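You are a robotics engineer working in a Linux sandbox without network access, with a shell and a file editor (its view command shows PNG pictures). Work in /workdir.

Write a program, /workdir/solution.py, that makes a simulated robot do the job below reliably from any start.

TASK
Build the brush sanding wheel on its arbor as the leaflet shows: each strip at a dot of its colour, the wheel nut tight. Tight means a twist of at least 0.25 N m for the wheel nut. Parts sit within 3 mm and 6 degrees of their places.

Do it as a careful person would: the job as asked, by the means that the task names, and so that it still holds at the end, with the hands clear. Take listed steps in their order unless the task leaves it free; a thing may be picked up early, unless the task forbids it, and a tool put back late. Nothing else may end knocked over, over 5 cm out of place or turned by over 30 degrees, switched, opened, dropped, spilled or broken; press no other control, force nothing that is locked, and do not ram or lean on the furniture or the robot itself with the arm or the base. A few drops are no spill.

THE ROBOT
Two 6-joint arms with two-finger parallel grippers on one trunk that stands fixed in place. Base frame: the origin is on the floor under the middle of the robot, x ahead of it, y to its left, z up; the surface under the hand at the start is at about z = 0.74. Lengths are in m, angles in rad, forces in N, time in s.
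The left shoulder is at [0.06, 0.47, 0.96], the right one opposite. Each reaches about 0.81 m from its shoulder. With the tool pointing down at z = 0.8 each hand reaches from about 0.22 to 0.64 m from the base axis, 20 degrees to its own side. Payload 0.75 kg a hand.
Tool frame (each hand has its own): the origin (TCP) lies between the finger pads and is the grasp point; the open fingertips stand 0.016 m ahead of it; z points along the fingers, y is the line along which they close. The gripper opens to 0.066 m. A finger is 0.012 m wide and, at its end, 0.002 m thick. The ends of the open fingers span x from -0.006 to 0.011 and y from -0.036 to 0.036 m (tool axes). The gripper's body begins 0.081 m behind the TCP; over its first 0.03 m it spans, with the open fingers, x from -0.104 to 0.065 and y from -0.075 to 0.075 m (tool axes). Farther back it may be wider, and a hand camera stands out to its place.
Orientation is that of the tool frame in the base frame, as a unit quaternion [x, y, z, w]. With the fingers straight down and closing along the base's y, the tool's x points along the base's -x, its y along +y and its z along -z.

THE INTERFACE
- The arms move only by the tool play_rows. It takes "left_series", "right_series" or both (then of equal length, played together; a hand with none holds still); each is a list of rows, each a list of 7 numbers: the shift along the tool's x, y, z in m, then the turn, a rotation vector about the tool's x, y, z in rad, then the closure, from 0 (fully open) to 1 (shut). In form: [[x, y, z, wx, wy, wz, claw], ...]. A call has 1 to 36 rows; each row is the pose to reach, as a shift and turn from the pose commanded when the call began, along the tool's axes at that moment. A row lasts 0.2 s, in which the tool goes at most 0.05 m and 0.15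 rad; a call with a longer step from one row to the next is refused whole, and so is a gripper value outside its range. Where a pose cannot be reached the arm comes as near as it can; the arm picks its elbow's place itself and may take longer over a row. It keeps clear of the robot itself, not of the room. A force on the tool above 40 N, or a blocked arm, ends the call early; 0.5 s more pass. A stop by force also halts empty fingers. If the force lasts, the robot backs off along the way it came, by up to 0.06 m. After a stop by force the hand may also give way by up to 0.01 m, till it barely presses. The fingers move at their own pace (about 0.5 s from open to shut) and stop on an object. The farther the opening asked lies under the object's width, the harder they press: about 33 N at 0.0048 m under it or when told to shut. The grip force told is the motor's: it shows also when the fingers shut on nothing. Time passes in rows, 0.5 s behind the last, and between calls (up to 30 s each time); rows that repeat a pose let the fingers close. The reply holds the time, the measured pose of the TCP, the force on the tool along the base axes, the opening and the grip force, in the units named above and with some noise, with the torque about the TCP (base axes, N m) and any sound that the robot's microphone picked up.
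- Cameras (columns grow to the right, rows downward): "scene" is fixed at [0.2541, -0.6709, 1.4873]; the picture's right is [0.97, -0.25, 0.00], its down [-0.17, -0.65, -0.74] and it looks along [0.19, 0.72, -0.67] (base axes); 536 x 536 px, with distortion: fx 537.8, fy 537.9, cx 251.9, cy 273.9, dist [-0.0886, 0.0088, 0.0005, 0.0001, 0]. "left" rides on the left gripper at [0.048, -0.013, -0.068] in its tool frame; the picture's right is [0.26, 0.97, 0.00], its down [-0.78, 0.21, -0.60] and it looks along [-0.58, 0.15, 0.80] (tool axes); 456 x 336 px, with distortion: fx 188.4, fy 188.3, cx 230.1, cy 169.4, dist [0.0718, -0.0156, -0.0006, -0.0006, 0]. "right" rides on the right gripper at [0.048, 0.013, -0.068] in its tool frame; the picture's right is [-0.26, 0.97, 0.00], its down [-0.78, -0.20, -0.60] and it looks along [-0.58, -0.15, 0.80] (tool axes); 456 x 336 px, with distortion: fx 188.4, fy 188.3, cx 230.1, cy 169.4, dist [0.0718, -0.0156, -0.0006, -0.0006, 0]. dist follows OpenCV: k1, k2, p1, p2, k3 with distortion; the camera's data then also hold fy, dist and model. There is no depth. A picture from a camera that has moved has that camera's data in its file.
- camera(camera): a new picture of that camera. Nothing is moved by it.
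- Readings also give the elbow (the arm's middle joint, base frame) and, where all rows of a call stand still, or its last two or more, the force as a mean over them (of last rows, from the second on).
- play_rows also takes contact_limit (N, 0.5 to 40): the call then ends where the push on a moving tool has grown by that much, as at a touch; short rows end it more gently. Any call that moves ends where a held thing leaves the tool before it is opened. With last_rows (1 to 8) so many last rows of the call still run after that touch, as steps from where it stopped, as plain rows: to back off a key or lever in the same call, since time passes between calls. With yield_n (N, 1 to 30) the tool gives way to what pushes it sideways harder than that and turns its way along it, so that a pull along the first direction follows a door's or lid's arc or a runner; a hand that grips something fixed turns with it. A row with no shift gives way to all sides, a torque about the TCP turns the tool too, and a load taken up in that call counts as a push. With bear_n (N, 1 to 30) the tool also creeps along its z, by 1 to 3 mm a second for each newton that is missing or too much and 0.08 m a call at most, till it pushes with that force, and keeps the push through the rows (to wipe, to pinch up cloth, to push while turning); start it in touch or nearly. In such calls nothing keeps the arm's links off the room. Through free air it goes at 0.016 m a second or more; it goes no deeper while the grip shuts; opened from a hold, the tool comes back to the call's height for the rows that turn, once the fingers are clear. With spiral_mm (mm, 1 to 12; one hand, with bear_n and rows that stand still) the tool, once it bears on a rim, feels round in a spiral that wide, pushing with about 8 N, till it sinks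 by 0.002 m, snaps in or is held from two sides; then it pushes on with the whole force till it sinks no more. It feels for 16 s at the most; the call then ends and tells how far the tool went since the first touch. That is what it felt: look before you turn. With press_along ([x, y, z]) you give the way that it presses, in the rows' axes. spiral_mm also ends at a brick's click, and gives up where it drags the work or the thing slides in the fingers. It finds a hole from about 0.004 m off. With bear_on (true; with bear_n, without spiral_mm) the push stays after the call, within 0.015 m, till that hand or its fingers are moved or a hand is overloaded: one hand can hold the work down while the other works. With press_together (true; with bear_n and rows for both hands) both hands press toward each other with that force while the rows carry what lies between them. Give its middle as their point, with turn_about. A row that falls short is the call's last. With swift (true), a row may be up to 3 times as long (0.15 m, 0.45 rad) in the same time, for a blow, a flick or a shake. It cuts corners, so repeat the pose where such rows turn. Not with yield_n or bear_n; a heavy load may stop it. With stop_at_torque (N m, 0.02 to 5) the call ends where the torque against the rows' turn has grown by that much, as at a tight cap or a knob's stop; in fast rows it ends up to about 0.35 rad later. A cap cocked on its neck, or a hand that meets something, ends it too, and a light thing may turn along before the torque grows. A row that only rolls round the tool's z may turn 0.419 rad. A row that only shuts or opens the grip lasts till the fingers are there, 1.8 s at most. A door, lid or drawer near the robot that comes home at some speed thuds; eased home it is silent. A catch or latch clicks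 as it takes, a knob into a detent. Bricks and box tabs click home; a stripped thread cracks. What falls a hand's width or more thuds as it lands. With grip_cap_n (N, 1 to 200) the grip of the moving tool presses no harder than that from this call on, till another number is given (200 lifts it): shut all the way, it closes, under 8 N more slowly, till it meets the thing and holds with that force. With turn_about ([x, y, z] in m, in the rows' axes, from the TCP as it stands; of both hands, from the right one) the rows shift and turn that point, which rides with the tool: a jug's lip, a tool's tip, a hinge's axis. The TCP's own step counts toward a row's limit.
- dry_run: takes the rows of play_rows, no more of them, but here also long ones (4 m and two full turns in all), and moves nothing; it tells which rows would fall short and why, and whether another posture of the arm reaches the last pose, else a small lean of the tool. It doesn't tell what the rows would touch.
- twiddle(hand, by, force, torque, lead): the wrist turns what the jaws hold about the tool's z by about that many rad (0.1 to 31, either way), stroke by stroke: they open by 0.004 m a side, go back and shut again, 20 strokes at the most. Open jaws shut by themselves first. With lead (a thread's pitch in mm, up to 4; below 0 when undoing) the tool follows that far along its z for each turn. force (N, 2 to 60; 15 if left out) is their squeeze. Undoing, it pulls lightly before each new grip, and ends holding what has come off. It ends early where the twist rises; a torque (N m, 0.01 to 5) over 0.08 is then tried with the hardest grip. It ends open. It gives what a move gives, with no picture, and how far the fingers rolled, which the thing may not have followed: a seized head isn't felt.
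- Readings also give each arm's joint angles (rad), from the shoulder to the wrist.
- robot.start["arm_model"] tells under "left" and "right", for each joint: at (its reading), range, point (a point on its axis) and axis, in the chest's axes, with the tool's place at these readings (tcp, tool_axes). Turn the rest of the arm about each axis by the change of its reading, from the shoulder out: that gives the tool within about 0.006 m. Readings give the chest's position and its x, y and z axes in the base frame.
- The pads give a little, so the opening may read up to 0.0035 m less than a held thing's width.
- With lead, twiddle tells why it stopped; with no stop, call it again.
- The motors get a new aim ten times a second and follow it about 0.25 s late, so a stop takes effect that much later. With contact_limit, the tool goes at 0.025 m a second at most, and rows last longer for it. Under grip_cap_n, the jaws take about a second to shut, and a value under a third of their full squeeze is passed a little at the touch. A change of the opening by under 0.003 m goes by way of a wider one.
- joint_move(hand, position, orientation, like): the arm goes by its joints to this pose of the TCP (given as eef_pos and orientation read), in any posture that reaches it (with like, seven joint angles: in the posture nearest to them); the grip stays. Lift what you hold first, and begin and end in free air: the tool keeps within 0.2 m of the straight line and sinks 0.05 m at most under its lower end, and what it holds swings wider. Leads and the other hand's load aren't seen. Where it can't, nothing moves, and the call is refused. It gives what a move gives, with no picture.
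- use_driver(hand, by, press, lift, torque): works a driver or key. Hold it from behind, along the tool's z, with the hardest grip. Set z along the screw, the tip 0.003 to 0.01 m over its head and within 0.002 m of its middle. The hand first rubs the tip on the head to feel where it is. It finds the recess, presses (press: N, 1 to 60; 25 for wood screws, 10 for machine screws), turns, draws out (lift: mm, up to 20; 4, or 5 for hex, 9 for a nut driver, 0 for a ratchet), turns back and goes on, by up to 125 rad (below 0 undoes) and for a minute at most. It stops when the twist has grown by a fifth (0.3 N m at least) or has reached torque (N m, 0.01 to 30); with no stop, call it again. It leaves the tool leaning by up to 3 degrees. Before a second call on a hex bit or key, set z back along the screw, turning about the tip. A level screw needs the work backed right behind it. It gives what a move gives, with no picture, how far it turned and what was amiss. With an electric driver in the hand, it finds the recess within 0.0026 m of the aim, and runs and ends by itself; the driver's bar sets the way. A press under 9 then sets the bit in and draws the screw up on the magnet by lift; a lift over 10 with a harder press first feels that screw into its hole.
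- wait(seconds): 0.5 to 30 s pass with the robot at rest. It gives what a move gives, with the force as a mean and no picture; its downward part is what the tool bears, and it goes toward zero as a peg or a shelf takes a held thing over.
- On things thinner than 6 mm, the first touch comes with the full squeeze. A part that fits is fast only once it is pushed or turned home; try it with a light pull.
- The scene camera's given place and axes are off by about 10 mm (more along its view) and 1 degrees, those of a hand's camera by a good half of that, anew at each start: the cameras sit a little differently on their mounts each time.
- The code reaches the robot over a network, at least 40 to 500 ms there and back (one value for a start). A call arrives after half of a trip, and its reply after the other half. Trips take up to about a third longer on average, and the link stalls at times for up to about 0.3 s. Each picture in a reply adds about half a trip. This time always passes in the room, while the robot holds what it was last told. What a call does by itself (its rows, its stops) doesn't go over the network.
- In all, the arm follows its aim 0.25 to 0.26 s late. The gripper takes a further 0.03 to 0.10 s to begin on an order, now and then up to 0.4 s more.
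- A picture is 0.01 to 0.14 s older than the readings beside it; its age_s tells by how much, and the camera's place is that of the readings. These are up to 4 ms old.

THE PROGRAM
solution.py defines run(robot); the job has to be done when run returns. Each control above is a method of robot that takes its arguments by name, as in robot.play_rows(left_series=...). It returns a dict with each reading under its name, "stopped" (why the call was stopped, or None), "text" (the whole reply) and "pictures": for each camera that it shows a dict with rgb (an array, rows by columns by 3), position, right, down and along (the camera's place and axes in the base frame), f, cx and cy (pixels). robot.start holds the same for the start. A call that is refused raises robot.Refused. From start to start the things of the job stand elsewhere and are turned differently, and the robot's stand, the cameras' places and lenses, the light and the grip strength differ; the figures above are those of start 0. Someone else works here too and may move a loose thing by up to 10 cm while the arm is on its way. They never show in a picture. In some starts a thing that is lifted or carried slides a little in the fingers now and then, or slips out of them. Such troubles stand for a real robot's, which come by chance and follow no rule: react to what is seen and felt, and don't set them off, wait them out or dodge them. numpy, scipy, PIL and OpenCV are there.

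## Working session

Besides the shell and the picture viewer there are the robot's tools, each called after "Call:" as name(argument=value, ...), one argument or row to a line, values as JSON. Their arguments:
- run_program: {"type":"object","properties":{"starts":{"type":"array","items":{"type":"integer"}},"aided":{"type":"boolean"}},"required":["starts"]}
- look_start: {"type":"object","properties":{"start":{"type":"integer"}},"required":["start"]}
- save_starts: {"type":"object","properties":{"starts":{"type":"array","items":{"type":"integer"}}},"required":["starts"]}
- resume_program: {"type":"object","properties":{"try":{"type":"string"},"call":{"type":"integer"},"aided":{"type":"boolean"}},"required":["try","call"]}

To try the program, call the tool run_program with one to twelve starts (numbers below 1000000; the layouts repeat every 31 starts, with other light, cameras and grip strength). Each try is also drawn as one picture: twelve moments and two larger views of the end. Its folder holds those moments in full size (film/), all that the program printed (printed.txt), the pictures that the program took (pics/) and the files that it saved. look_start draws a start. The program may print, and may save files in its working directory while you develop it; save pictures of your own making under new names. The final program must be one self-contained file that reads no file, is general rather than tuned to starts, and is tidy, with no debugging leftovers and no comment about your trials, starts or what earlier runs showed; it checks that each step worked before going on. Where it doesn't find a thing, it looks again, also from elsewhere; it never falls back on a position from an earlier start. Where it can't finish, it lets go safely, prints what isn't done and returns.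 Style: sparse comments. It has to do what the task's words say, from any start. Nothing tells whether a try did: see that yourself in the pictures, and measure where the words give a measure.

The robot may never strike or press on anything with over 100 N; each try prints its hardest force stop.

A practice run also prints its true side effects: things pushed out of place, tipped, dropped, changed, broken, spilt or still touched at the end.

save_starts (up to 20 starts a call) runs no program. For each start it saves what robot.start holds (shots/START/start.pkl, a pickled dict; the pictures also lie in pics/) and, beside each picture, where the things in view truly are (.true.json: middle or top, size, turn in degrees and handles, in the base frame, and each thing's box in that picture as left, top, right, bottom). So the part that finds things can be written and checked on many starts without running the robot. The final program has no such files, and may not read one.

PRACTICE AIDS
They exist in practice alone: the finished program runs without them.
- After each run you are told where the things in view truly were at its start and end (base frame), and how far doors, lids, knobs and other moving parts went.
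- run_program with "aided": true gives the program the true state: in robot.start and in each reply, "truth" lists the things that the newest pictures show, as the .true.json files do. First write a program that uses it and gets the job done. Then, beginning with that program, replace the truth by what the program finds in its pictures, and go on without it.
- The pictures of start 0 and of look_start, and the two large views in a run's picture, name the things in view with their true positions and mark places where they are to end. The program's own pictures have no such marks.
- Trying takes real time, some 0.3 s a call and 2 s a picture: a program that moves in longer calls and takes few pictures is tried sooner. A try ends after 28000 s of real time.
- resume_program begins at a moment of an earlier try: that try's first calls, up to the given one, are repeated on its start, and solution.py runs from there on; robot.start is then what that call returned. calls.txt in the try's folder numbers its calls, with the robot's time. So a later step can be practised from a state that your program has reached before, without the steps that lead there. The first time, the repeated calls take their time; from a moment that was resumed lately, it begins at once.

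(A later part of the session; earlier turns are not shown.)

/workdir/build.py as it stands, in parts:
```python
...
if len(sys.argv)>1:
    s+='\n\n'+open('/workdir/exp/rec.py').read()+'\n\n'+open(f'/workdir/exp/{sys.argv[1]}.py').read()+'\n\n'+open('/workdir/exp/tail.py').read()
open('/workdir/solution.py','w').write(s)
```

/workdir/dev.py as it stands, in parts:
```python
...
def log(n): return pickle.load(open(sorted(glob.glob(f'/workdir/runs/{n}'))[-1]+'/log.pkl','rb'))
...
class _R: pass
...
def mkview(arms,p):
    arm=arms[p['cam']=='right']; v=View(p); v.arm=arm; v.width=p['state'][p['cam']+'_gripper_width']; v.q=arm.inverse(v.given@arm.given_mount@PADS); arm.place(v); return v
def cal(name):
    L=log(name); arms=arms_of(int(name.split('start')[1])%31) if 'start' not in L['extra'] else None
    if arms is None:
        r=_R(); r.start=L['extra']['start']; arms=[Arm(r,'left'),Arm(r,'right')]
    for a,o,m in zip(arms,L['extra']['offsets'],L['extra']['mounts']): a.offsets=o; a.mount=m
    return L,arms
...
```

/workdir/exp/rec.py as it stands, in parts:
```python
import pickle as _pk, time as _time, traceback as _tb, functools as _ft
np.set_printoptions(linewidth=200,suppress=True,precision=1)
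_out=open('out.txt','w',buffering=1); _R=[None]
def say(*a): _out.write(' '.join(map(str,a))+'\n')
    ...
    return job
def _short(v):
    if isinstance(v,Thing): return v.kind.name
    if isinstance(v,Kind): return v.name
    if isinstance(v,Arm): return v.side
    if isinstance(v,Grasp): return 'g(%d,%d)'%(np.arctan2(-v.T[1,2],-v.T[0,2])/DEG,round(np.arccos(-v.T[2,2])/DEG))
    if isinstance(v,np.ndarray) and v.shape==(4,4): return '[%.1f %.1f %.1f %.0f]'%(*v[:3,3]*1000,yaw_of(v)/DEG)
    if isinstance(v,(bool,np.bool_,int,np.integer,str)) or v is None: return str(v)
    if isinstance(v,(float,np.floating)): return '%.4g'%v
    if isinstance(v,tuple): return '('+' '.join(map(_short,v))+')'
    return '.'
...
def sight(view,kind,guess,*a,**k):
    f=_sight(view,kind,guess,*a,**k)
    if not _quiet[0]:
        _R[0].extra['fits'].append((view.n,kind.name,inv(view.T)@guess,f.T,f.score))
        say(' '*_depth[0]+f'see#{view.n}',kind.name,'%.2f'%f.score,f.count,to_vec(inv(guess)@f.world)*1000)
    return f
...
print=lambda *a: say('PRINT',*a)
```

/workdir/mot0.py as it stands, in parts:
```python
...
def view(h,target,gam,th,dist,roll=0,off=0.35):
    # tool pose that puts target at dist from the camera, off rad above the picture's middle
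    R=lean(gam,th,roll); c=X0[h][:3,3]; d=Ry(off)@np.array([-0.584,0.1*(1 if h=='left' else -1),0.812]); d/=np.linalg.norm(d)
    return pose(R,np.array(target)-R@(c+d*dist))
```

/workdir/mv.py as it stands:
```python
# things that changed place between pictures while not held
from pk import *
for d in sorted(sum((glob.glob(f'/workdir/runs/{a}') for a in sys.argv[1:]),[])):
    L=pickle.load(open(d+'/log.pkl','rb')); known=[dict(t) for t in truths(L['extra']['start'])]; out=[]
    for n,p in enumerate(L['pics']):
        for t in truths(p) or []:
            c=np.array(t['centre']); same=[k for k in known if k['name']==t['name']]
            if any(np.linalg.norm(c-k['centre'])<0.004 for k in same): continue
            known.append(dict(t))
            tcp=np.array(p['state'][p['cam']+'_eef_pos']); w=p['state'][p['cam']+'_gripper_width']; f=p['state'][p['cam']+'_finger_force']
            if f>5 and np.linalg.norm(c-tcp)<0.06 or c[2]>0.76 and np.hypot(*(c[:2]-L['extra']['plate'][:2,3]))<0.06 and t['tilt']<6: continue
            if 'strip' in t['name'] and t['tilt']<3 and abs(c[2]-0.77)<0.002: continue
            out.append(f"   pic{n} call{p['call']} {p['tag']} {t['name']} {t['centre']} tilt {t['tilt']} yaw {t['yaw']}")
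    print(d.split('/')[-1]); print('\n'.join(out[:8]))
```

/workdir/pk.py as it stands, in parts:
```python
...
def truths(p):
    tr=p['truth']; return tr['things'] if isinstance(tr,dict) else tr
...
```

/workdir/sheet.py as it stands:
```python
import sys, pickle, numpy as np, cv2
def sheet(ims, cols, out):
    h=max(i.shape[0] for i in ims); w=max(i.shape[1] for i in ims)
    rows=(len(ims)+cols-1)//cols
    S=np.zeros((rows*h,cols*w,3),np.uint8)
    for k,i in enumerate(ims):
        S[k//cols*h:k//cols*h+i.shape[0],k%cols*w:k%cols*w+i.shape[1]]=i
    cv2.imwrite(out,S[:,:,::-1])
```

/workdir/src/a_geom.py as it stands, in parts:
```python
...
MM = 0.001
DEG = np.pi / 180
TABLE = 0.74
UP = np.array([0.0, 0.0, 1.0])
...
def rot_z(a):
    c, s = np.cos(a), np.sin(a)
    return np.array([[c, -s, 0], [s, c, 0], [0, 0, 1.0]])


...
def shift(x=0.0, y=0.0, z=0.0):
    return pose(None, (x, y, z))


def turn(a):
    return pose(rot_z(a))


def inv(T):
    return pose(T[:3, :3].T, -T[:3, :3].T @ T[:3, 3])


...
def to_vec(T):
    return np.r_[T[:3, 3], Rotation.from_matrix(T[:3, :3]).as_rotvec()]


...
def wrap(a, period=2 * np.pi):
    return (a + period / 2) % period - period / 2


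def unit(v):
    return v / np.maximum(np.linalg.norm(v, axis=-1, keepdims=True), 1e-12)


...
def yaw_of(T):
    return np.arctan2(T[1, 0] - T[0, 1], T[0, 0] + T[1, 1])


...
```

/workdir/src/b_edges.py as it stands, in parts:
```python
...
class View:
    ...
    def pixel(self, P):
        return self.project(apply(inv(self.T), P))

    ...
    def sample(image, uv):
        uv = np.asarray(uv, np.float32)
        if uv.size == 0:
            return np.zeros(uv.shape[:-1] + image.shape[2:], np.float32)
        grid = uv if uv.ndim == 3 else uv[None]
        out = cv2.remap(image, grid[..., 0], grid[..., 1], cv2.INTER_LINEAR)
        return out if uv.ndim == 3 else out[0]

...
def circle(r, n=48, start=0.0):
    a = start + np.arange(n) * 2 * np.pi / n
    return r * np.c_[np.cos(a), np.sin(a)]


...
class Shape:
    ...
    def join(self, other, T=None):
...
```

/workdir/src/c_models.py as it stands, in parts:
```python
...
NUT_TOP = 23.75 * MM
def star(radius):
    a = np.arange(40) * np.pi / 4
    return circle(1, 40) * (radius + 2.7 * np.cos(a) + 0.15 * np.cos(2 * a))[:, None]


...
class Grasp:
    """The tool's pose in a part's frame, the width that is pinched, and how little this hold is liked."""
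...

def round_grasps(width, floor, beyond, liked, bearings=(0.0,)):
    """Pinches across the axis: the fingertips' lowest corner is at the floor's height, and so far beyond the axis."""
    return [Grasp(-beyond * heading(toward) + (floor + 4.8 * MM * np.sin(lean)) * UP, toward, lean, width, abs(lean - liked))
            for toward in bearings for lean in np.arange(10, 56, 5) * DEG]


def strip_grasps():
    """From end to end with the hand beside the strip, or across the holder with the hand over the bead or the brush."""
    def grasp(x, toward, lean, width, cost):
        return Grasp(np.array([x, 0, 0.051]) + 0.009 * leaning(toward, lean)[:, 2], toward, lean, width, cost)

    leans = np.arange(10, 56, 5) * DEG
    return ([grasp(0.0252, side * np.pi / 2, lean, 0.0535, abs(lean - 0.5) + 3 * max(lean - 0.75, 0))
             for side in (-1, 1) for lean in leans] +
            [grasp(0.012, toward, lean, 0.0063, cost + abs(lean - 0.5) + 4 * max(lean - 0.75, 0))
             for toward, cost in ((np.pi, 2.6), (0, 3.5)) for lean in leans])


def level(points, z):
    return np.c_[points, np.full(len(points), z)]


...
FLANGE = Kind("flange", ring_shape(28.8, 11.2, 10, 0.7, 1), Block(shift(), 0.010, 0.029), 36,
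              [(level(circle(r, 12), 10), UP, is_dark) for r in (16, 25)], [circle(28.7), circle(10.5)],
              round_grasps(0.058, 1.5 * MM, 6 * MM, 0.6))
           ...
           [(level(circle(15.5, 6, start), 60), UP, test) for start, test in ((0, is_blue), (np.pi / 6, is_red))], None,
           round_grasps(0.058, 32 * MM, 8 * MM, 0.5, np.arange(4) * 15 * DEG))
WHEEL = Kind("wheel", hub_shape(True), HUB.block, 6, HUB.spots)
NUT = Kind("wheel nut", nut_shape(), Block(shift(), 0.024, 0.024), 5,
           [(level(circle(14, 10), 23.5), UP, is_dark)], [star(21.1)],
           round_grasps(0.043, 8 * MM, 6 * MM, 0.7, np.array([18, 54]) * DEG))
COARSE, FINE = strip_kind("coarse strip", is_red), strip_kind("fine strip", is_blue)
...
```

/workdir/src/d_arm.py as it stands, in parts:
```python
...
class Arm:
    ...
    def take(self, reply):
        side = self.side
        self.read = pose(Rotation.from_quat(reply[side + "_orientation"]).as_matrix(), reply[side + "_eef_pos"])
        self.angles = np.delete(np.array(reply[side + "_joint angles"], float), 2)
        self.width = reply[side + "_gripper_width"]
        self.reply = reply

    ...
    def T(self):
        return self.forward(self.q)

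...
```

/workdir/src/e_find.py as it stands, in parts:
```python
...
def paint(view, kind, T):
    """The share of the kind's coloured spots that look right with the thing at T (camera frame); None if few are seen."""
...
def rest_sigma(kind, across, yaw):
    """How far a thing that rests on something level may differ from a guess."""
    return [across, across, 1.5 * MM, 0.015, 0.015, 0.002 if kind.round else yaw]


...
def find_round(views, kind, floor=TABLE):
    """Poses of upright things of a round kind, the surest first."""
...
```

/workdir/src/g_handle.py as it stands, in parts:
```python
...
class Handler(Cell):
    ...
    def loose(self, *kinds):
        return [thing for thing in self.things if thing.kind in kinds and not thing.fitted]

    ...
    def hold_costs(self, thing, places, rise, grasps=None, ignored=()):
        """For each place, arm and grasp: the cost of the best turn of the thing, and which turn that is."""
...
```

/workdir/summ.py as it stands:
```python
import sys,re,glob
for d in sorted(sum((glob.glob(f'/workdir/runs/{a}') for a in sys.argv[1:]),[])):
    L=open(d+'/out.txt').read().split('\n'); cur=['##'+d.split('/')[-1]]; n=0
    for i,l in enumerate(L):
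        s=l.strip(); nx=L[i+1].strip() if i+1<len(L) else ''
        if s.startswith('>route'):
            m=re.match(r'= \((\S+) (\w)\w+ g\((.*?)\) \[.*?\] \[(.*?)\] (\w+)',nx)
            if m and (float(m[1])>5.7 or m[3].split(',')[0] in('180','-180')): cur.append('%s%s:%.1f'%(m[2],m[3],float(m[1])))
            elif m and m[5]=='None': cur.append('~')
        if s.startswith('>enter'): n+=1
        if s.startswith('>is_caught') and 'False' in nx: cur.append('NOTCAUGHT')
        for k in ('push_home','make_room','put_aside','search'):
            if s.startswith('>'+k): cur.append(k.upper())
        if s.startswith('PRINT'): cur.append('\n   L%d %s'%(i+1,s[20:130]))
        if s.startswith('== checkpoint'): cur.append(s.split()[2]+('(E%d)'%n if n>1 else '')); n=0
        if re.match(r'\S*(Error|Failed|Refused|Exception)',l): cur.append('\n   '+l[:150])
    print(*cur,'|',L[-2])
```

View /workdir/v/a.png

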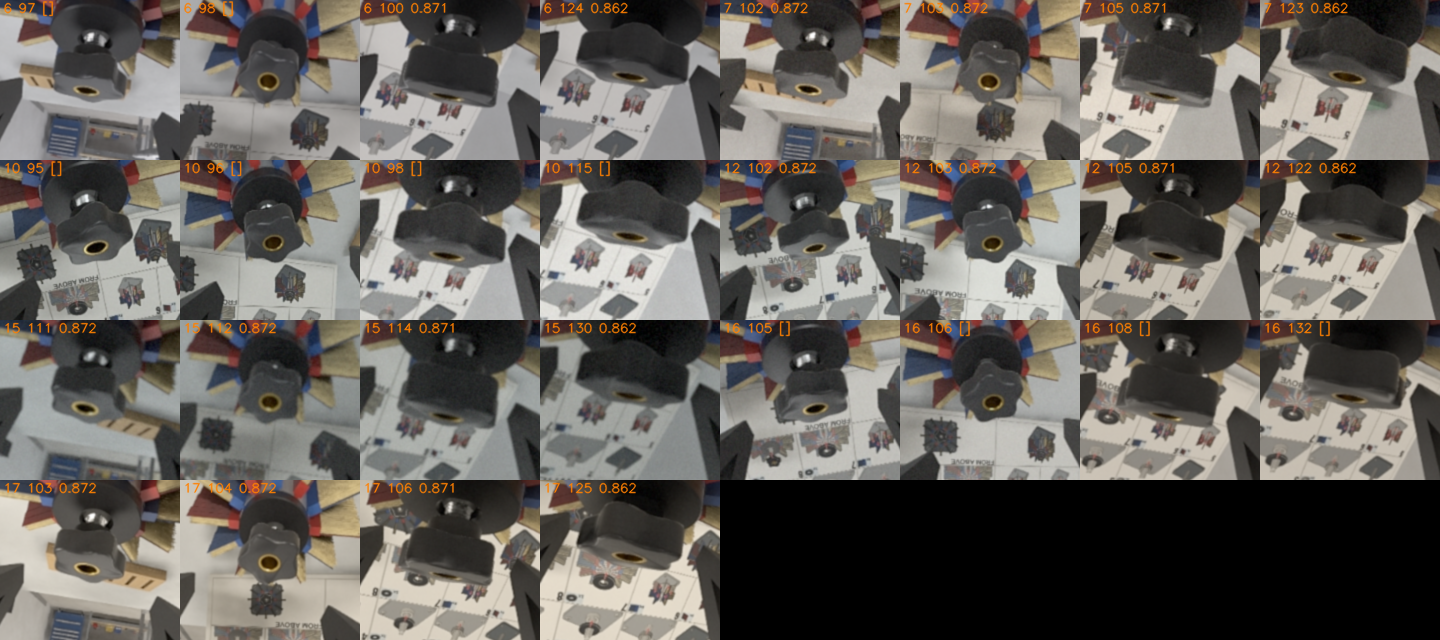

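```bash
cd /workdir && cat > meas16.py <<'E'
from pk import *
def bush(view, axis, low, high):
    rgb = view.soft / view.white
    yellow = ((rgb[..., :2].min(2) - rgb[..., 2]) / (rgb.sum(2) + 0.3)).astype(np.float32)
    side = unit(np.cross(UP, axis - view.T[:3, 3]))
    places = np.array([axis + d * side + h * UP for d in np.arange(-3, 3.1, 0.5) * MM for h in np.arange(low, high, 0.25 * MM)])
    rings = [view.sample(yellow, view.pixel(places[:, None] + level(circle(r * MM, 24), NUT_TOP))) for r in (6.5, 13)]
    score = rings[0].mean(1) - np.abs(rings[1]).mean(1)
    k = score.argmax()
    return places[k, 2] - axis[2], score[k], (places[k]-axis)@side
for s in (6,7,10,12,15,16,17):
    L,arms=cal(f'019_start{s}'); plate=L['extra']['plate']
    ns=[n for n,p in enumerate(L['pics']) if p['tag']=='screw_down']
    out=[]
    for n in ns:
        v=mkview(arms,L['pics'][n]); t=[t for t in truths(L['pics'][n]) if 'nut' in t['name']]
        h,sc,d=bush(v,plate[:3,3],0.1,0.135)
        out.append('%.1f/%s(%.2f)'%(h*1000,'%.0f'%((t[0]['centre'][2]-0.752)*1000) if t else '',sc))
    print(s,*out)
    ns=[n for n,p in enumerate(L['pics']) if p['tag']=='is_seated']
    print('  none:',[round(float(bush(mkview(arms,L['pics'][n]),plate[:3,3],0.1,0.135)[1]),2) for n in ns])
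E
python3 meas16.py
```

```text
6 120.2/(0.07) 119.0/(0.14) 119.0/119(0.03) 119.0/119(0.05) 118.0/118(0.05) 117.5/117(0.05) 116.8/117(0.05) 116.0/116(0.05) 115.5/116(0.05) 114.8/115(0.05) 114.5/114(0.05) 113.8/114(0.05) 113.0/113(0.06) 112.5/113(0.05) 112.0/112(0.05) 111.5/111(0.05) 111.0/111(0.05) 110.0/110(0.06) 109.8/110(0.06) 109.8/110(0.06) 109.5/110(0.06) 109.8/110(0.06) 110.0/110(0.10) 107.8/(0.14) 108.8/110(0.06) 109.8/110(0.06) 109.8/110(0.05) 109.5/110(0.06)
  none: [0.0, -0.0, 0.01, 0.0]
7 119.5/120(0.09) 119.0/120(0.13) 119.3/119(0.05) 118.8/119(0.05) 118.2/118(0.06) 117.8/117(0.06) 117.3/117(0.05) 116.2/116(0.06) 115.8/116(0.06) 115.0/115(0.06) 114.8/114(0.06) 114.0/114(0.06) 113.5/113(0.06) 112.5/113(0.07) 111.8/112(0.06) 111.5/111(0.07) 110.8/111(0.07) 109.8/110(0.07) 110.0/110(0.11) 110.0/110(0.15) 109.0/110(0.08) 109.8/110(0.09)
  none: [0.0, 0.0, 0.0, -0.0]
10 119.0/(0.11) 119.5/(0.12) 119.0/(0.07) 118.8/(0.06) 118.0/(0.07) 117.8/(0.06) 116.0/(0.07) 116.0/(0.07) 115.5/(0.07) 115.0/(0.06) 113.8/(0.07) 113.8/(0.06) 112.8/(0.06) 111.8/(0.06) 111.8/(0.06) 110.5/(0.07) 110.8/(0.08) 109.8/(0.07) 109.5/(0.07) 109.5/(0.07) 108.3/(0.06)
  none: [0.0, 0.0, 0.01, -0.0]
12 120.2/120(0.08) 120.5/120(0.12) 119.5/120(0.07) 118.5/119(0.07) 118.0/118(0.07) 117.8/118(0.07) 117.3/117(0.07) 116.5/116(0.07) 115.8/116(0.06) 115.3/115(0.07) 114.5/115(0.07) 114.0/114(0.07) 113.0/113(0.07) 112.8/113(0.07) 112.2/112(0.07) 111.5/112(0.07) 111.0/111(0.07) 110.5/110(0.07) 110.0/110(0.08) 109.8/110(0.08) 110.0/110(0.07)
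  none: [0.0, 0.0, 0.01, 0.02]
15 120.0/120(0.11) 119.5/120(0.14) 119.0/119(0.06) 119.0/119(0.06) 117.8/118(0.06) 117.5/117(0.06) 116.0/117(0.06) 115.8/116(0.06) 115.0/116(0.06) 115.0/115(0.06) 113.8/114(0.06) 113.5/114(0.06) 113.0/113(0.07) 112.3/113(0.06) 112.3/112(0.06) 111.2/111(0.06) 110.8/111(0.06) 110.0/110(0.06) 110.0/110(0.07) 109.2/110(0.06)
  none: [0.0, 0.0, 0.0, 0.01, 0.01]
16 119.8/(0.10) 119.3/(0.13) 119.8/(0.06) 118.8/(0.06) 118.2/(0.06) 117.8/(0.06) 116.8/(0.05) 116.0/(0.06) 115.8/(0.06) 115.0/(0.06) 114.2/(0.06) 113.8/(0.06) 113.0/(0.05) 112.5/(0.06) 112.0/(0.06) 111.5/(0.06) 110.8/(0.06) 110.2/(0.05) 109.8/(0.06) 109.8/(0.06) 110.0/(0.06) 110.0/(0.06) 110.0/(0.06) 110.0/(0.06) 109.5/(0.09) 106.2/(0.15) 109.5/(0.08) 110.0/(0.07)
  none: [0.0, 0.0, 0.0, 0.0]
17 119.2/120(0.10) 118.5/120(0.13) 119.5/119(0.05) 118.8/119(0.05) 118.3/118(0.04) 117.5/117(0.05) 117.0/117(0.05) 116.5/116(0.05) 115.8/116(0.05) 115.2/115(0.06) 114.8/114(0.05) 114.3/114(0.05) 113.2/113(0.05) 112.5/113(0.05) 112.3/112(0.06) 111.5/111(0.06) 110.8/111(0.07) 110.3/110(0.06) 110.3/110(0.07) 110.0/110(0.10) 107.0/110(0.15) 110.0/110(0.07) 110.3/110(0.08)
  none: [0.0, 0.0, 0.0, 0.02]
```

```bash
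cd /workdir && cat > meas17.py <<'E'
from pk import *
def hold_fit(view,kind,held):
    sigma = np.array([0.004] * 3 + [0.03, 0.03, 0.1])
    return max((sight(view, kind, view.tool @ held @ turn(a), sigma, 0.004, count=2, coloured=False) for a in (0,-0.15,0.15,-0.3,0.3)),key=lambda f:f.score)
for s in (6,7,10,12,15,16,17):
    L,arms=cal(f'019_start{s}'); plate=L['extra']['plate']
    n,k,g,T,sc=[f for f in L['extra']['fits'] if 'nut' in f[1] and L['pics'][f[0]]['tag']=='check_hold'][-1]
    n,k,g,T,sc=[f for f in L['extra']['fits'] if f[0]==n][0]
    p=L['pics'][n]; v=mkview(arms,p); arm=v.arm
    f=hold_fit(v,NUT,inv(v.tool)@v.T@g); held=inv(v.tool)@f.world
    print(s,'score %.2f'%f.score,(to_vec(inv(v.T@g)@f.world)*1000).round(1))
    for c in L['log'][p['call']:p['call']+8]:
        if c[0]=='camera': break
        arm.take(c[2]); print('    ',c[3],len(c[1].get(arm.side+'_series',[])),(((arm.T@held)[:3,3]-plate[:3,3])*1000).round(1),c[2][arm.side+'_wrist_force'],arm.width)
E
python3 meas17.py
```

```text
6 score 0.55 [-0.5  1.3 -0.2 -1.4 16.6  5.1]
     start_nut 19 [  0.6   1.  124.1] [-4.8, 5.9, 2.1] 0.0427
     start_nut 19 [  1.4   1.1 128.1] [4.3, -5.5, 2.9] 0.0427
     start_nut 20 [  1.8   0.6 119.1] [8.9, -14.9, 8.2] 0.0423
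     stroke 28 [  0.9  -1.3 119.1] [-21.1, 12.8, 1.4] 0.0421
     start_nut 3 [  1.8  -0.4 118.3] [-19.7, 11.0, 0.4] 0.0661
     start_nut 5 [  7.9  26.6 145.1] [14.0, -8.3, -4.1] 0.0661
7 score 0.67 [  0.    1.5   0.9  17.5  15.4 -19.6]
     start_nut 19 [ -0.4  -0.6 125.1] [-12.9, 18.9, 0.6] 0.0428
     start_nut 19 [  1.    0.7 126.2] [-4.3, 6.6, 1.3] 0.0428
     start_nut 21 [  1.4  -0.3 119.8] [8.2, -13.7, 7.4] 0.0426
     stroke 28 [  0.2  -2.5 119. ] [-17.3, 9.2, 4.2] 0.0424
     start_nut 3 [  1.2   0.9 111.8] [3.0, -2.3, 2.5] 0.0655
     start_nut 5 [  9.2  26.5 141. ] [22.0, -11.3, -3.5] 0.0655
10 score 0.83 [ -2.1   1.1   0.2  -3.1  16.4 -16.5]
     start_nut 19 [  0.3   1.7 122.4] [11.2, 9.5, 2.8] 0.0423
     start_nut 19 [  0.4   1.  126.7] [-12.9, -9.4, 0.3] 0.0423
     start_nut 20 [  0.3   2.6 119.9] [7.0, 5.5, 5.1] 0.0423
     stroke 19 [  1.4   1.2 119.8] [-12.2, -18.6, 1.5] 0.0423
     start_nut 3 [  0.9   0.3 116.3] [-13.4, -20.7, 0.2] 0.066
     start_nut 4 [-23.2  -2.8 155.4] [14.8, 23.5, -2.3] 0.066
12 score 0.70 [-2.4  1.1 -0.2 -6.2 17.2 33.1]
     start_nut 19 [  0.9   0.4 125. ] [1.3, 1.8, 4.0] 0.0425
     start_nut 19 [  1.3  -0.  124.2] [-1.5, -1.2, 3.2] 0.0425
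     start_nut 19 [ -0.3   1.9 125. ] [6.7, 5.0, 2.5] 0.0425
     start_nut 19 [  0.2   1.8 126. ] [2.9, 3.5, 3.4] 0.0425
     start_nut 20 [  1.2   2.4 119.6] [13.3, 10.1, 8.6] 0.0425
     stroke 17 [  3.3   0.9 119.7] [-9.5, -18.1, -0.8] 0.0425
     start_nut 3 [  3.5  -0.8 119.7] [-5.2, -8.8, 2.0] 0.066
     start_nut 4 [-23.4  -8.4 146. ] [14.7, 23.5, -2.6] 0.066
15 score 0.71 [ -2.    0.3  -0.8 -17.2   8.    6.4]
     start_nut 19 [  0.4   1.  123.5] [-0.4, 0.4, 1.2] 0.0428
     start_nut 19 [  0.7  -0.4 130.5] [-1.8, 3.7, 3.2] 0.0427
     start_nut 19 [  0.4   0.  128.3] [-2.2, 2.5, 2.7] 0.0427
     start_nut 21 [  0.6   0.5 118.9] [2.0, -5.0, 7.4] 0.0424
     stroke 28 [  0.5  -0.8 118.9] [-19.2, 11.1, 0.7] 0.0422
     start_nut 3 [  0.3  -0.2 116.3] [-21.7, 12.3, -0.4] 0.0655
     start_nut 4 [  7.3  24.8 143.9] [25.6, -14.1, -2.4] 0.0655
16 score 0.65 [ 0.4 -1.1  0.5 -9.5 17.7 11.2]
     start_nut 19 [  0.4  -0.5 131.3] [2.0, 2.3, -2.8] 0.0426
     start_nut 19 [  1.2   0.5 136.4] [18.2, 12.8, -1.0] 0.0426
     start_nut 19 [ -0.5   0.5 128.1] [25.1, 19.8, -3.0] 0.0426
     start_nut 19 [  0.7   1.1 136.8] [-12.8, -10.0, -2.0] 0.0426
     start_nut 19 [ -0.4   0.3 124.5] [25.8, 19.4, -2.4] 0.0426
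     start_nut 21 [  0.6   1.2 123. ] [15.2, 11.2, 0.3] 0.0426
     stroke 18 [  0.7   1.  119.9] [-17.2, -21.9, 2.4] 0.0422
     start_nut 3 [  0.5   1.  116.1] [-1.7, -2.7, 2.5] 0.0657
17 score 0.71 [ -1.4   0.5  -0.9   0.5   7.2 -35.7]
     start_nut 19 [  0.3  -0.2 122.1] [6.1, -8.7, 2.1] 0.0428
     start_nut 19 [  0.9   0.1 127.3] [2.9, -4.3, 3.3] 0.0428
     start_nut 19 [  1.2   0.6 126.3] [-5.4, 9.4, 2.1] 0.0428
     start_nut 19 [  1.5  -0.3 127.8] [-1.8, 2.3, 2.0] 0.0428
     start_nut 19 [  2.9   2.1 126. ] [-9.8, 13.4, 0.6] 0.0428
     start_nut 20 [  1.7   0.7 119. ] [-3.2, 2.3, 4.1] 0.0428
     stroke 28 [  0.7  -1.8 118.3] [-18.6, 9.9, 3.1] 0.0427
     start_nut 3 [  0.6  -1.7 118.2] [-2.5, 1.0, 0.6] 0.0657
```

```bash
cd /workdir && python3 - <<'E'
s=open('src/c_models.py').read()
old=s[s.index('def round_grasps'):s.index('def strip_grasps')]
new='''def round_grasps(width, floor, beyond, liked, toward=0.0, aside=0.0):
    """Pinches across the axis: the fingertips' lowest corner is at the floor's height, and so far beyond the axis."""
    return [Grasp(rot_z(toward) @ [-beyond, aside, floor + 4.8 * MM * np.sin(lean)], toward, lean, width, abs(lean - liked))
            for lean in np.arange(10, 56, 5) * DEG]


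'''
s=s.replace(old,new)
s=s.replace("round_grasps(0.058, 32 * MM, 8 * MM, 0.5, np.arange(4) * 15 * DEG))","[g for k in range(4) for g in round_grasps(0.058, 32 * MM, 8 * MM, 0.5, k * 15 * DEG)])")
s=s.replace("""           [(level(circle(14, 10), 23.5), UP, is_dark)], [star(21.1)],
           round_grasps(0.043, 8 * MM, 6 * MM, 0.7, np.array([18, 54]) * DEG))""","""           [(level(circle(6.6, 10), NUT_TOP / MM), UP, is_wood)], [star(21.1)],
           [g for side in (-1, 1) for g in round_grasps(0.043, 8 * MM, 6 * MM, 0.7, (36 + 18 * side) * DEG, 2 * side * MM)])""")
open('src/c_models.py','w').write(s)
E
cat > meas18.py <<'E'
from pk import *
import multiprocessing as mp
def one(d):
    name=d.split('/')[-1]; s=int(name.split('start')[1])
    L,arms=cal(name); plate=L['extra']['plate']
    views=[mkview(arms,p) for p in L['pics'][:24]]
    t=[t for p in L['pics'][:24]+[L['extra']['start']] for t in truths(p) if 'nut' in t['name']][0]
    res=find_round(views,NUT)
    out=f"{s} "+' | '.join('%.2f %s %.0f'%(sc,((T[:2,3]-t['centre'][:2])*1000).round(),wrap(yaw_of(T)/DEG-t['yaw'],72)) for sc,T in res[:3])
    for n,k,g,T,sc in L['extra']['fits']:
        if 'nut' in k and L['pics'][n]['tag']=='pick':
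            v=mkview(arms,L['pics'][n]); f=sight(v,NUT,res[0][1],rest_sigma(NUT,0.008,0.12),0.015,count=3)
            out+='   pick %.2f paint %s yaw %.0f'%(f.score,paint(v,NUT,f.T),wrap(yaw_of(f.world)/DEG-t['yaw'],72)); break
    return out
with mp.Pool(4) as P:
    for o in P.map(one,sorted(glob.glob('/workdir/runs/01[89]_start*'))): print(o)
E
nproc; time python3 meas18.py
```

```text
2multiprocessing.pool.RemoteTraceback: 
"""
Traceback (most recent call last):
  File "/workdir/meas18.py", line 7, in one
    t=[t for p in L['pics'][:24]+[L['extra']['start']] for t in truths(p) if 'nut' in t['name']][0]
      ~~~~~~~~~~~~~~~~~~~~~~~~~~~~~~~~~~~~~~~~~~~~~~~~~~~~~~~~~~~~~~~~~~~~~~~~~~~~~~~~~~~~~~~~~~^^^
IndexError: list index out of range
"""

The above exception was the direct cause of the following exception:

Traceback (most recent call last):
  File "/workdir/meas18.py", line 16, in <module>
    for o in P.map(one,sorted(glob.glob('/workdir/runs/01[89]_start*'))): print(o)
             ~~~~~^^^^^^^^^^^^^^^^^^^^^^^^^^^^^^^^^^^^^^^^^^^^^^^^^^^^^^
IndexError: list index out of range

real	0m8.576s
user	0m13.322s
sys	0m1.235s
```

```bash
cd /workdir && sed -i "s/^    t=\[t for p in L\['pics'\]\[:24\].*/    t=([t for p in L['pics'][:90]+[L['extra']['start']] for t in truths(p) if 'nut' in t['name']]+[dict(centre=[0,0],yaw=0)])[0]/; s/Pool(4)/Pool(2)/" meas18.py && time python3 meas18.py; ls runs/019_start6 shots/6
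```

```text
0 0.87 [249. -33.] -23
1 2.46 [ 1. -1.] -0
13 1.70 [-5. -0.] -0
2 2.56 [-0. -2.] -2
23 1.77 [427. -79.] -29
3 2.50 [-8. -2.] 0   pick 0.78 paint 1.0 yaw 0
4 1.83 [308. -52.] 23
5 0.95 [ 353. -130.] 19
10 1.74 [ 371. -106.] -13   pick 0.91 paint 1.0 yaw -13
11 1.80 [ 371. -124.] 12
12 0.96 [2. 0.] -0   pick 0.84 paint 1.0 yaw 0
15 1.64 [-2.  1.] -1   pick 0.76 paint 1.0 yaw -0
16 8.00 [-1.  0.] 0   pick 0.71 paint 1.0 yaw 0
17 1.85 [-1. -3.] -1   pick 0.85 paint 1.0 yaw -1
6 0.87 [-3. -2.] -1   pick 0.80 paint 1.0 yaw -0
7 3.40 [ 2. -1.] -0   pick 0.81 paint 1.0 yaw -0
8 6.54 [-2. -2.] 1
9 2.48 [ 327. -201.] 31   pick 0.85 paint 1.0 yaw 31
runs/019_start6:
calls.txt
film
film.png
log.pkl
out.txt
pics
printed.txt
solution.py

shots/6:
pics
start.pkl
real	0m25.260s
user	0m47.836s
sys	0m1.613s
```

```bash
cd /workdir && cat mock2.py | head -70; python3 summ.py '019_start8' '019_start11' '019_start9' | cut -c1-400; python3 mv.py '019_start8' '019_start15' '018_start13'
```

```text
# offline run: replays survey pictures of a logged run, then fakes perfect perception
import sys,os,types,pickle,numpy as np
src=open('/workdir/solution.py').read(); os.chdir('/tmp/x_start14'); sys.path.insert(0,'/workdir')
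from mock import Mock
G={'__name__':'sol'}; exec(compile(src,'solution.py','exec'),G); globals().update({k:v for k,v in G.items() if k[0]!='_'})
n=int(sys.argv[1]); m=Mock(n); L=pickle.load(open(f'/workdir/runs/010_start{n}/log.pkl','rb'))
pics=iter(L['pics'][:24]); cam0=m.camera
import io,contextlib
def cam(camera):
    p=next(pics,None)
    if p is not None: assert p['cam']==camera; return {'pictures':{camera:p}}
    with contextlib.redirect_stdout(io.StringIO()): return cam0(camera)
m.camera=cam
s0=G['_sight']
def fake(view,kind,guess,*a,**k):
    if view.n<24: return s0(view,kind,guess,*a,**k)
    f=Fit(inv(view.T)@guess,None,1.0,100); f.world=guess; return f
G['_sight']=fake
p0=Job.pick
def pk(self,arm,thing,grasp,turned):
    m.w=grasp.width; return p0(self,arm,thing,grasp,turned)
Job.pick=pk; m.w=0; rep0=m.rep
def rep():
    r=rep0(); r['stopped']=None
    for h in('left','right'): r[h+'_gripper_width']=max(m.w,r[h+'_gripper_width'])
    return r
m.rep=rep; Arm.lag=lambda s,q,w:np.zeros(6)
Job.slot_state=lambda s,a,b:(True,False); Job.is_caught=lambda s,a,b:True; G['run'](m)
##019_start11 stock s1 f2 h3 ~ c4 c5 ~ c6 ~ c7 c8 c9 f10 f11 ~ f12 ~ f13 ~ f14 f15 l0,10:inf MAKE_ROOM 
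   L538 no hold takes the flange to its place. SEARCH l0,10:inf MAKE_ROOM 
   L548 no hold takes the flange to its place. SEARCH l0,10:inf MAKE_ROOM 
   L558 no hold takes the flange to its place. SEARCH l0,10:inf MAKE_ROOM 
   L568 no hold takes the flange to its place. SEARCH l0,10:inf MAKE_ROOM 
   L578 no hold takes the flange to its place. SEARCH l0,10:inf MAKE_ROOM 
   L588 no hold takes the flange to its place. SEARCH l0,10:inf MAKE_ROOM 
   L598 no hold takes the flange to its place. SEARCH l0,10:inf MAKE_ROOM 
   L608 no hold takes the flange to its place. 
   L610 the flange could not be fitted. Still to be fitted: flange, wheel nut. | real 1556 cpu 89 robot 1316.2
##019_start8 stock s1 
   L51 the grip missed the flange. SEARCH f2(E3) h3 ~ c4 ~ c5 ~ c6 ~ c7 c8 c9 ~ f10 f11 ~ f12 ~ f13 ~ f14 ~ f15 l0,10:inf MAKE_ROOM 
   L634 no hold takes the flange to its place. SEARCH l0,10:inf MAKE_ROOM 
   L644 no hold takes the flange to its place. SEARCH l0,10:inf MAKE_ROOM 
   L654 no hold takes the flange to its place. SEARCH l0,10:inf MAKE_ROOM 
   L664 no hold takes the flange to its place. SEARCH l0,10:inf MAKE_ROOM 
   L674 no hold takes the flange to its place. SEARCH l0,10:inf MAKE_ROOM 
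   L684 no hold takes the flange to its place. SEARCH l0,10:inf MAKE_ROOM 
   L694 no hold takes the flange to its place. SEARCH l0,10:inf MAKE_ROOM 
   L704 no hold takes the flange to its place. 
   L706 the flange could not be fitted. Still to be fitted: flange, wheel nut. | real 1792 cpu 119 robot 1489.7
##019_start9 stock s1 f2 h3 c4 c5 c6 c7(E2) ~ c8 c9 f10 ~ f11 ~ f12 ~ f13 ~ f14 f15 f16 
   L549 the wheel nut is not where it was. SEARCH 
   L560 the wheel nut is not where it was. SEARCH 
   L571 the wheel nut is not where it was. SEARCH 
   L582 the wheel nut is not where it was. SEARCH 
   L593 the wheel nut is not where it was. SEARCH 
   L604 the wheel nut is not where it was. SEARCH 
   L615 the wheel nut is not where it was. SEARCH 
   L626 the wheel nut is not where it was. 
   L628 the wheel nut could not be fitted. Still to be fitted: wheel nut. | real 1799 cpu 78 robot 1549.8
018_start13
   pic1 call6  wheel nut [0.408, -0.026, 0.752] tilt 0 yaw 115.0
   pic2 call8  coarse strip rack [0.601, 0.479, 0.752] tilt 0 yaw -81.0
   pic4 call12  fine strip rack [0.473, -0.194, 0.752] tilt 0 yaw -100.0
   pic24 call55 pick flange [0.469, 0.188, 0.745] tilt 0 yaw -12.0
   pic32 call106 pick slotted hub [0.375, 0.083, 0.77] tilt 0 yaw -105.0
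019_start15
   pic0 call4  coarse brush strip [0.498, 0.371, 0.778] tilt 1 yaw -104.0
   pic2 call8  coarse strip rack [0.518, 0.367, 0.752] tilt 0 yaw -104.0
   pic8 call21  fine strip rack [0.649, -0.281, 0.752] tilt 0 yaw -103.0
   pic11 call27  leaflet [0.774, 0.036, 0.873] tilt 0 yaw -93.0
   pic27 call77 pick flange [0.453, 0.187, 0.745] tilt 0 yaw 5.0
019_start8
   pic0 call4  wheel nut [0.514, -0.063, 0.752] tilt 0 yaw 80.0
   pic28 call80 search flange [0.664, 0.318, 0.745] tilt 0 yaw -64.0
   pic43 call165 check_hold leaflet [0.77, 0.027, 0.873] tilt 0 yaw -89.0
   pic45 call178 pick coarse strip rack [0.495, 0.362, 0.752] tilt 0 yaw -99.0
   pic81 call389 pick fine strip rack [0.426, -0.302, 0.752] tilt 0 yaw -85.0
```

```bash
cd /workdir && cat >> dev.py <<'E'
def job_at(run,name):
    G=dict(globals()); import io
    src=open('/workdir/exp/rec.py').read(); a=src.index('_KINDS='); b=src.index('def _short')
    exec('import pickle as _pk\nsay=lambda *a:None\n'+src[a:b],G)
    L=log(run); r=_R(); r.start=L['extra']['start']; st=L['extra']['cp'][name]
    r.wait=lambda **k:[c[2] for c in L['log'][:st['call']] if c[0]!='camera'][-1]
    return G['restore'](r,run,name)
E
cat > meas19.py <<'E'
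from dev import *
job=job_at('019_start8','f15'); fl=job.loose(FLANGE)[0]
job.things=[t for t in job.things if t.fitted or t is fl]
xs=np.arange(0.69,0.39,-0.02); ys=np.arange(0.032+0.22,0.032-0.22,-0.02)
wall=[Grasp(np.array([0,side*0.02,0.003+4.8*MM*np.sin(l)]),0,l,0.0176,abs(l-.3)) for side in(-1,1) for l in np.arange(0,41,10)*DEG]
for g in wall: g.opening=0.03
for gr in (FLANGE.grasps,wall):
  for x in xs:
    c=job.hold_costs(fl,[shift(x,y,TABLE) for y in ys],0.04,gr)[0].min((1,2))
    print('%.2f'%x,' '.join('  .' if max(abs(x-.525),abs(y-.032))<0.089 else '%3.0f'%min(v,99) for v,y in zip(c,ys)))
  print()
E
python3 meas19.py
```

```text
0.69   2  99  99  99  99  99  99  99  99  99  99  99  99  99  99  99  99  99  99  99  99  99
0.67   1   1  99   8   8  99  99  99  99  99  99  99  99  99  99  99  99  99  99   3   2   2
0.65   1   1   1   1   1   1   4  99  99  99  99  99  99  99  99  99  99   3   2   1   1   1
0.63   1   1   1   1   1   1   1   2   3  99  99  99  99  99  99  99   2   1   1   1   1   1
0.61   1   1   1   1   1   1   1   .   .   .   .   .   .   .   .   .   2   1   1   1   1   1
0.59   1   1   1   1   1   1   1   .   .   .   .   .   .   .   .   .   1   1   1   1   1   1
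0.57   1   1   1   1   1   1   1   .   .   .   .   .   .   .   .   .   1   1   1   1   1   1
0.55   1   1   1   1   1   1   1   .   .   .   .   .   .   .   .   .   1   1   1   1   1   1
0.53   1   1   1   1   1   1   1   .   .   .   .   .   .   .   .   .   1   1   1   1   1   1
0.51   1   1   1   1   1   1   1   .   .   .   .   .   .   .   .   .   1   1   1   1   1   1
0.49   1   1   1   1   1   1   1   .   .   .   .   .   .   .   .   .   1   1   1   1   1   1
0.47   1   1   1   1   1   1   1   .   .   .   .   .   .   .   .   .   1   1   1   1   1   1
0.45   1   1   1   1   1   1   1   .   .   .   .   .   .   .   .   .   1   1   1   1   1   1
0.43   1   1   1   1   1   1   1   1   1   1   1   1   1   1   1   1   1   1   1   1   1   1
0.41   1   1   1   1   1   1   1   1   1   1   1   1   1   1   1   1   1   1   1   1   1   1

0.69   8  99  99  99  99  99  99  99  99  99  99  99  99  99  99  99  99  99  99  99  99  99
0.67   1   1   1   1   1   1   2  99  99  99  99  99  99  99  99  99  99  99  99   2   1   1
0.65   1   1   1   1   1   1   1   2  99  99  99  99  99  99  99  99  99   2   2   1   1   1
0.63   1   1   1   1   1   1   1   1   3  99  99  99  99  99  99  99   2   1   1   1   1   1
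0.61   0   0   1   1   1   1   1   .   .   .   .   .   .   .   .   .   1   1   1   1   1   1
0.59   0   0   0   0   1   1   1   .   .   .   .   .   .   .   .   .   1   1   1   1   1   1
0.57   0   0   0   0   0   1   1   .   .   .   .   .   .   .   .   .   1   1   1   1   1   0
0.55   0   0   0   0   0   0   0   .   .   .   .   .   .   .   .   .   1   1   1   0   0   0
0.53   0   0   0   0   0   0   0   .   .   .   .   .   .   .   .   .   1   1   0   0   0   0
0.51   0   0   0   0   0   0   0   .   .   .   .   .   .   .   .   .   1   0   0   0   0   0
0.49   0   0   0   0   0   0   0   .   .   .   .   .   .   .   .   .   0   0   0   0   0   0
0.47   0   0   0   0   0   0   0   .   .   .   .   .   .   .   .   .   0   0   0   0   0   0
0.45   0   0   0   0   0   0   0   .   .   .   .   .   .   .   .   .   0   0   0   0   0   0
0.43   0   0   0   0   0   0   0   0   0   0   0   0   0   0   0   0   0   0   0   0   0   0
0.41   0   0   0   0   0   0   0   0   0   0   0   0   0   0   0   0   0   0   0   0   0   0
```

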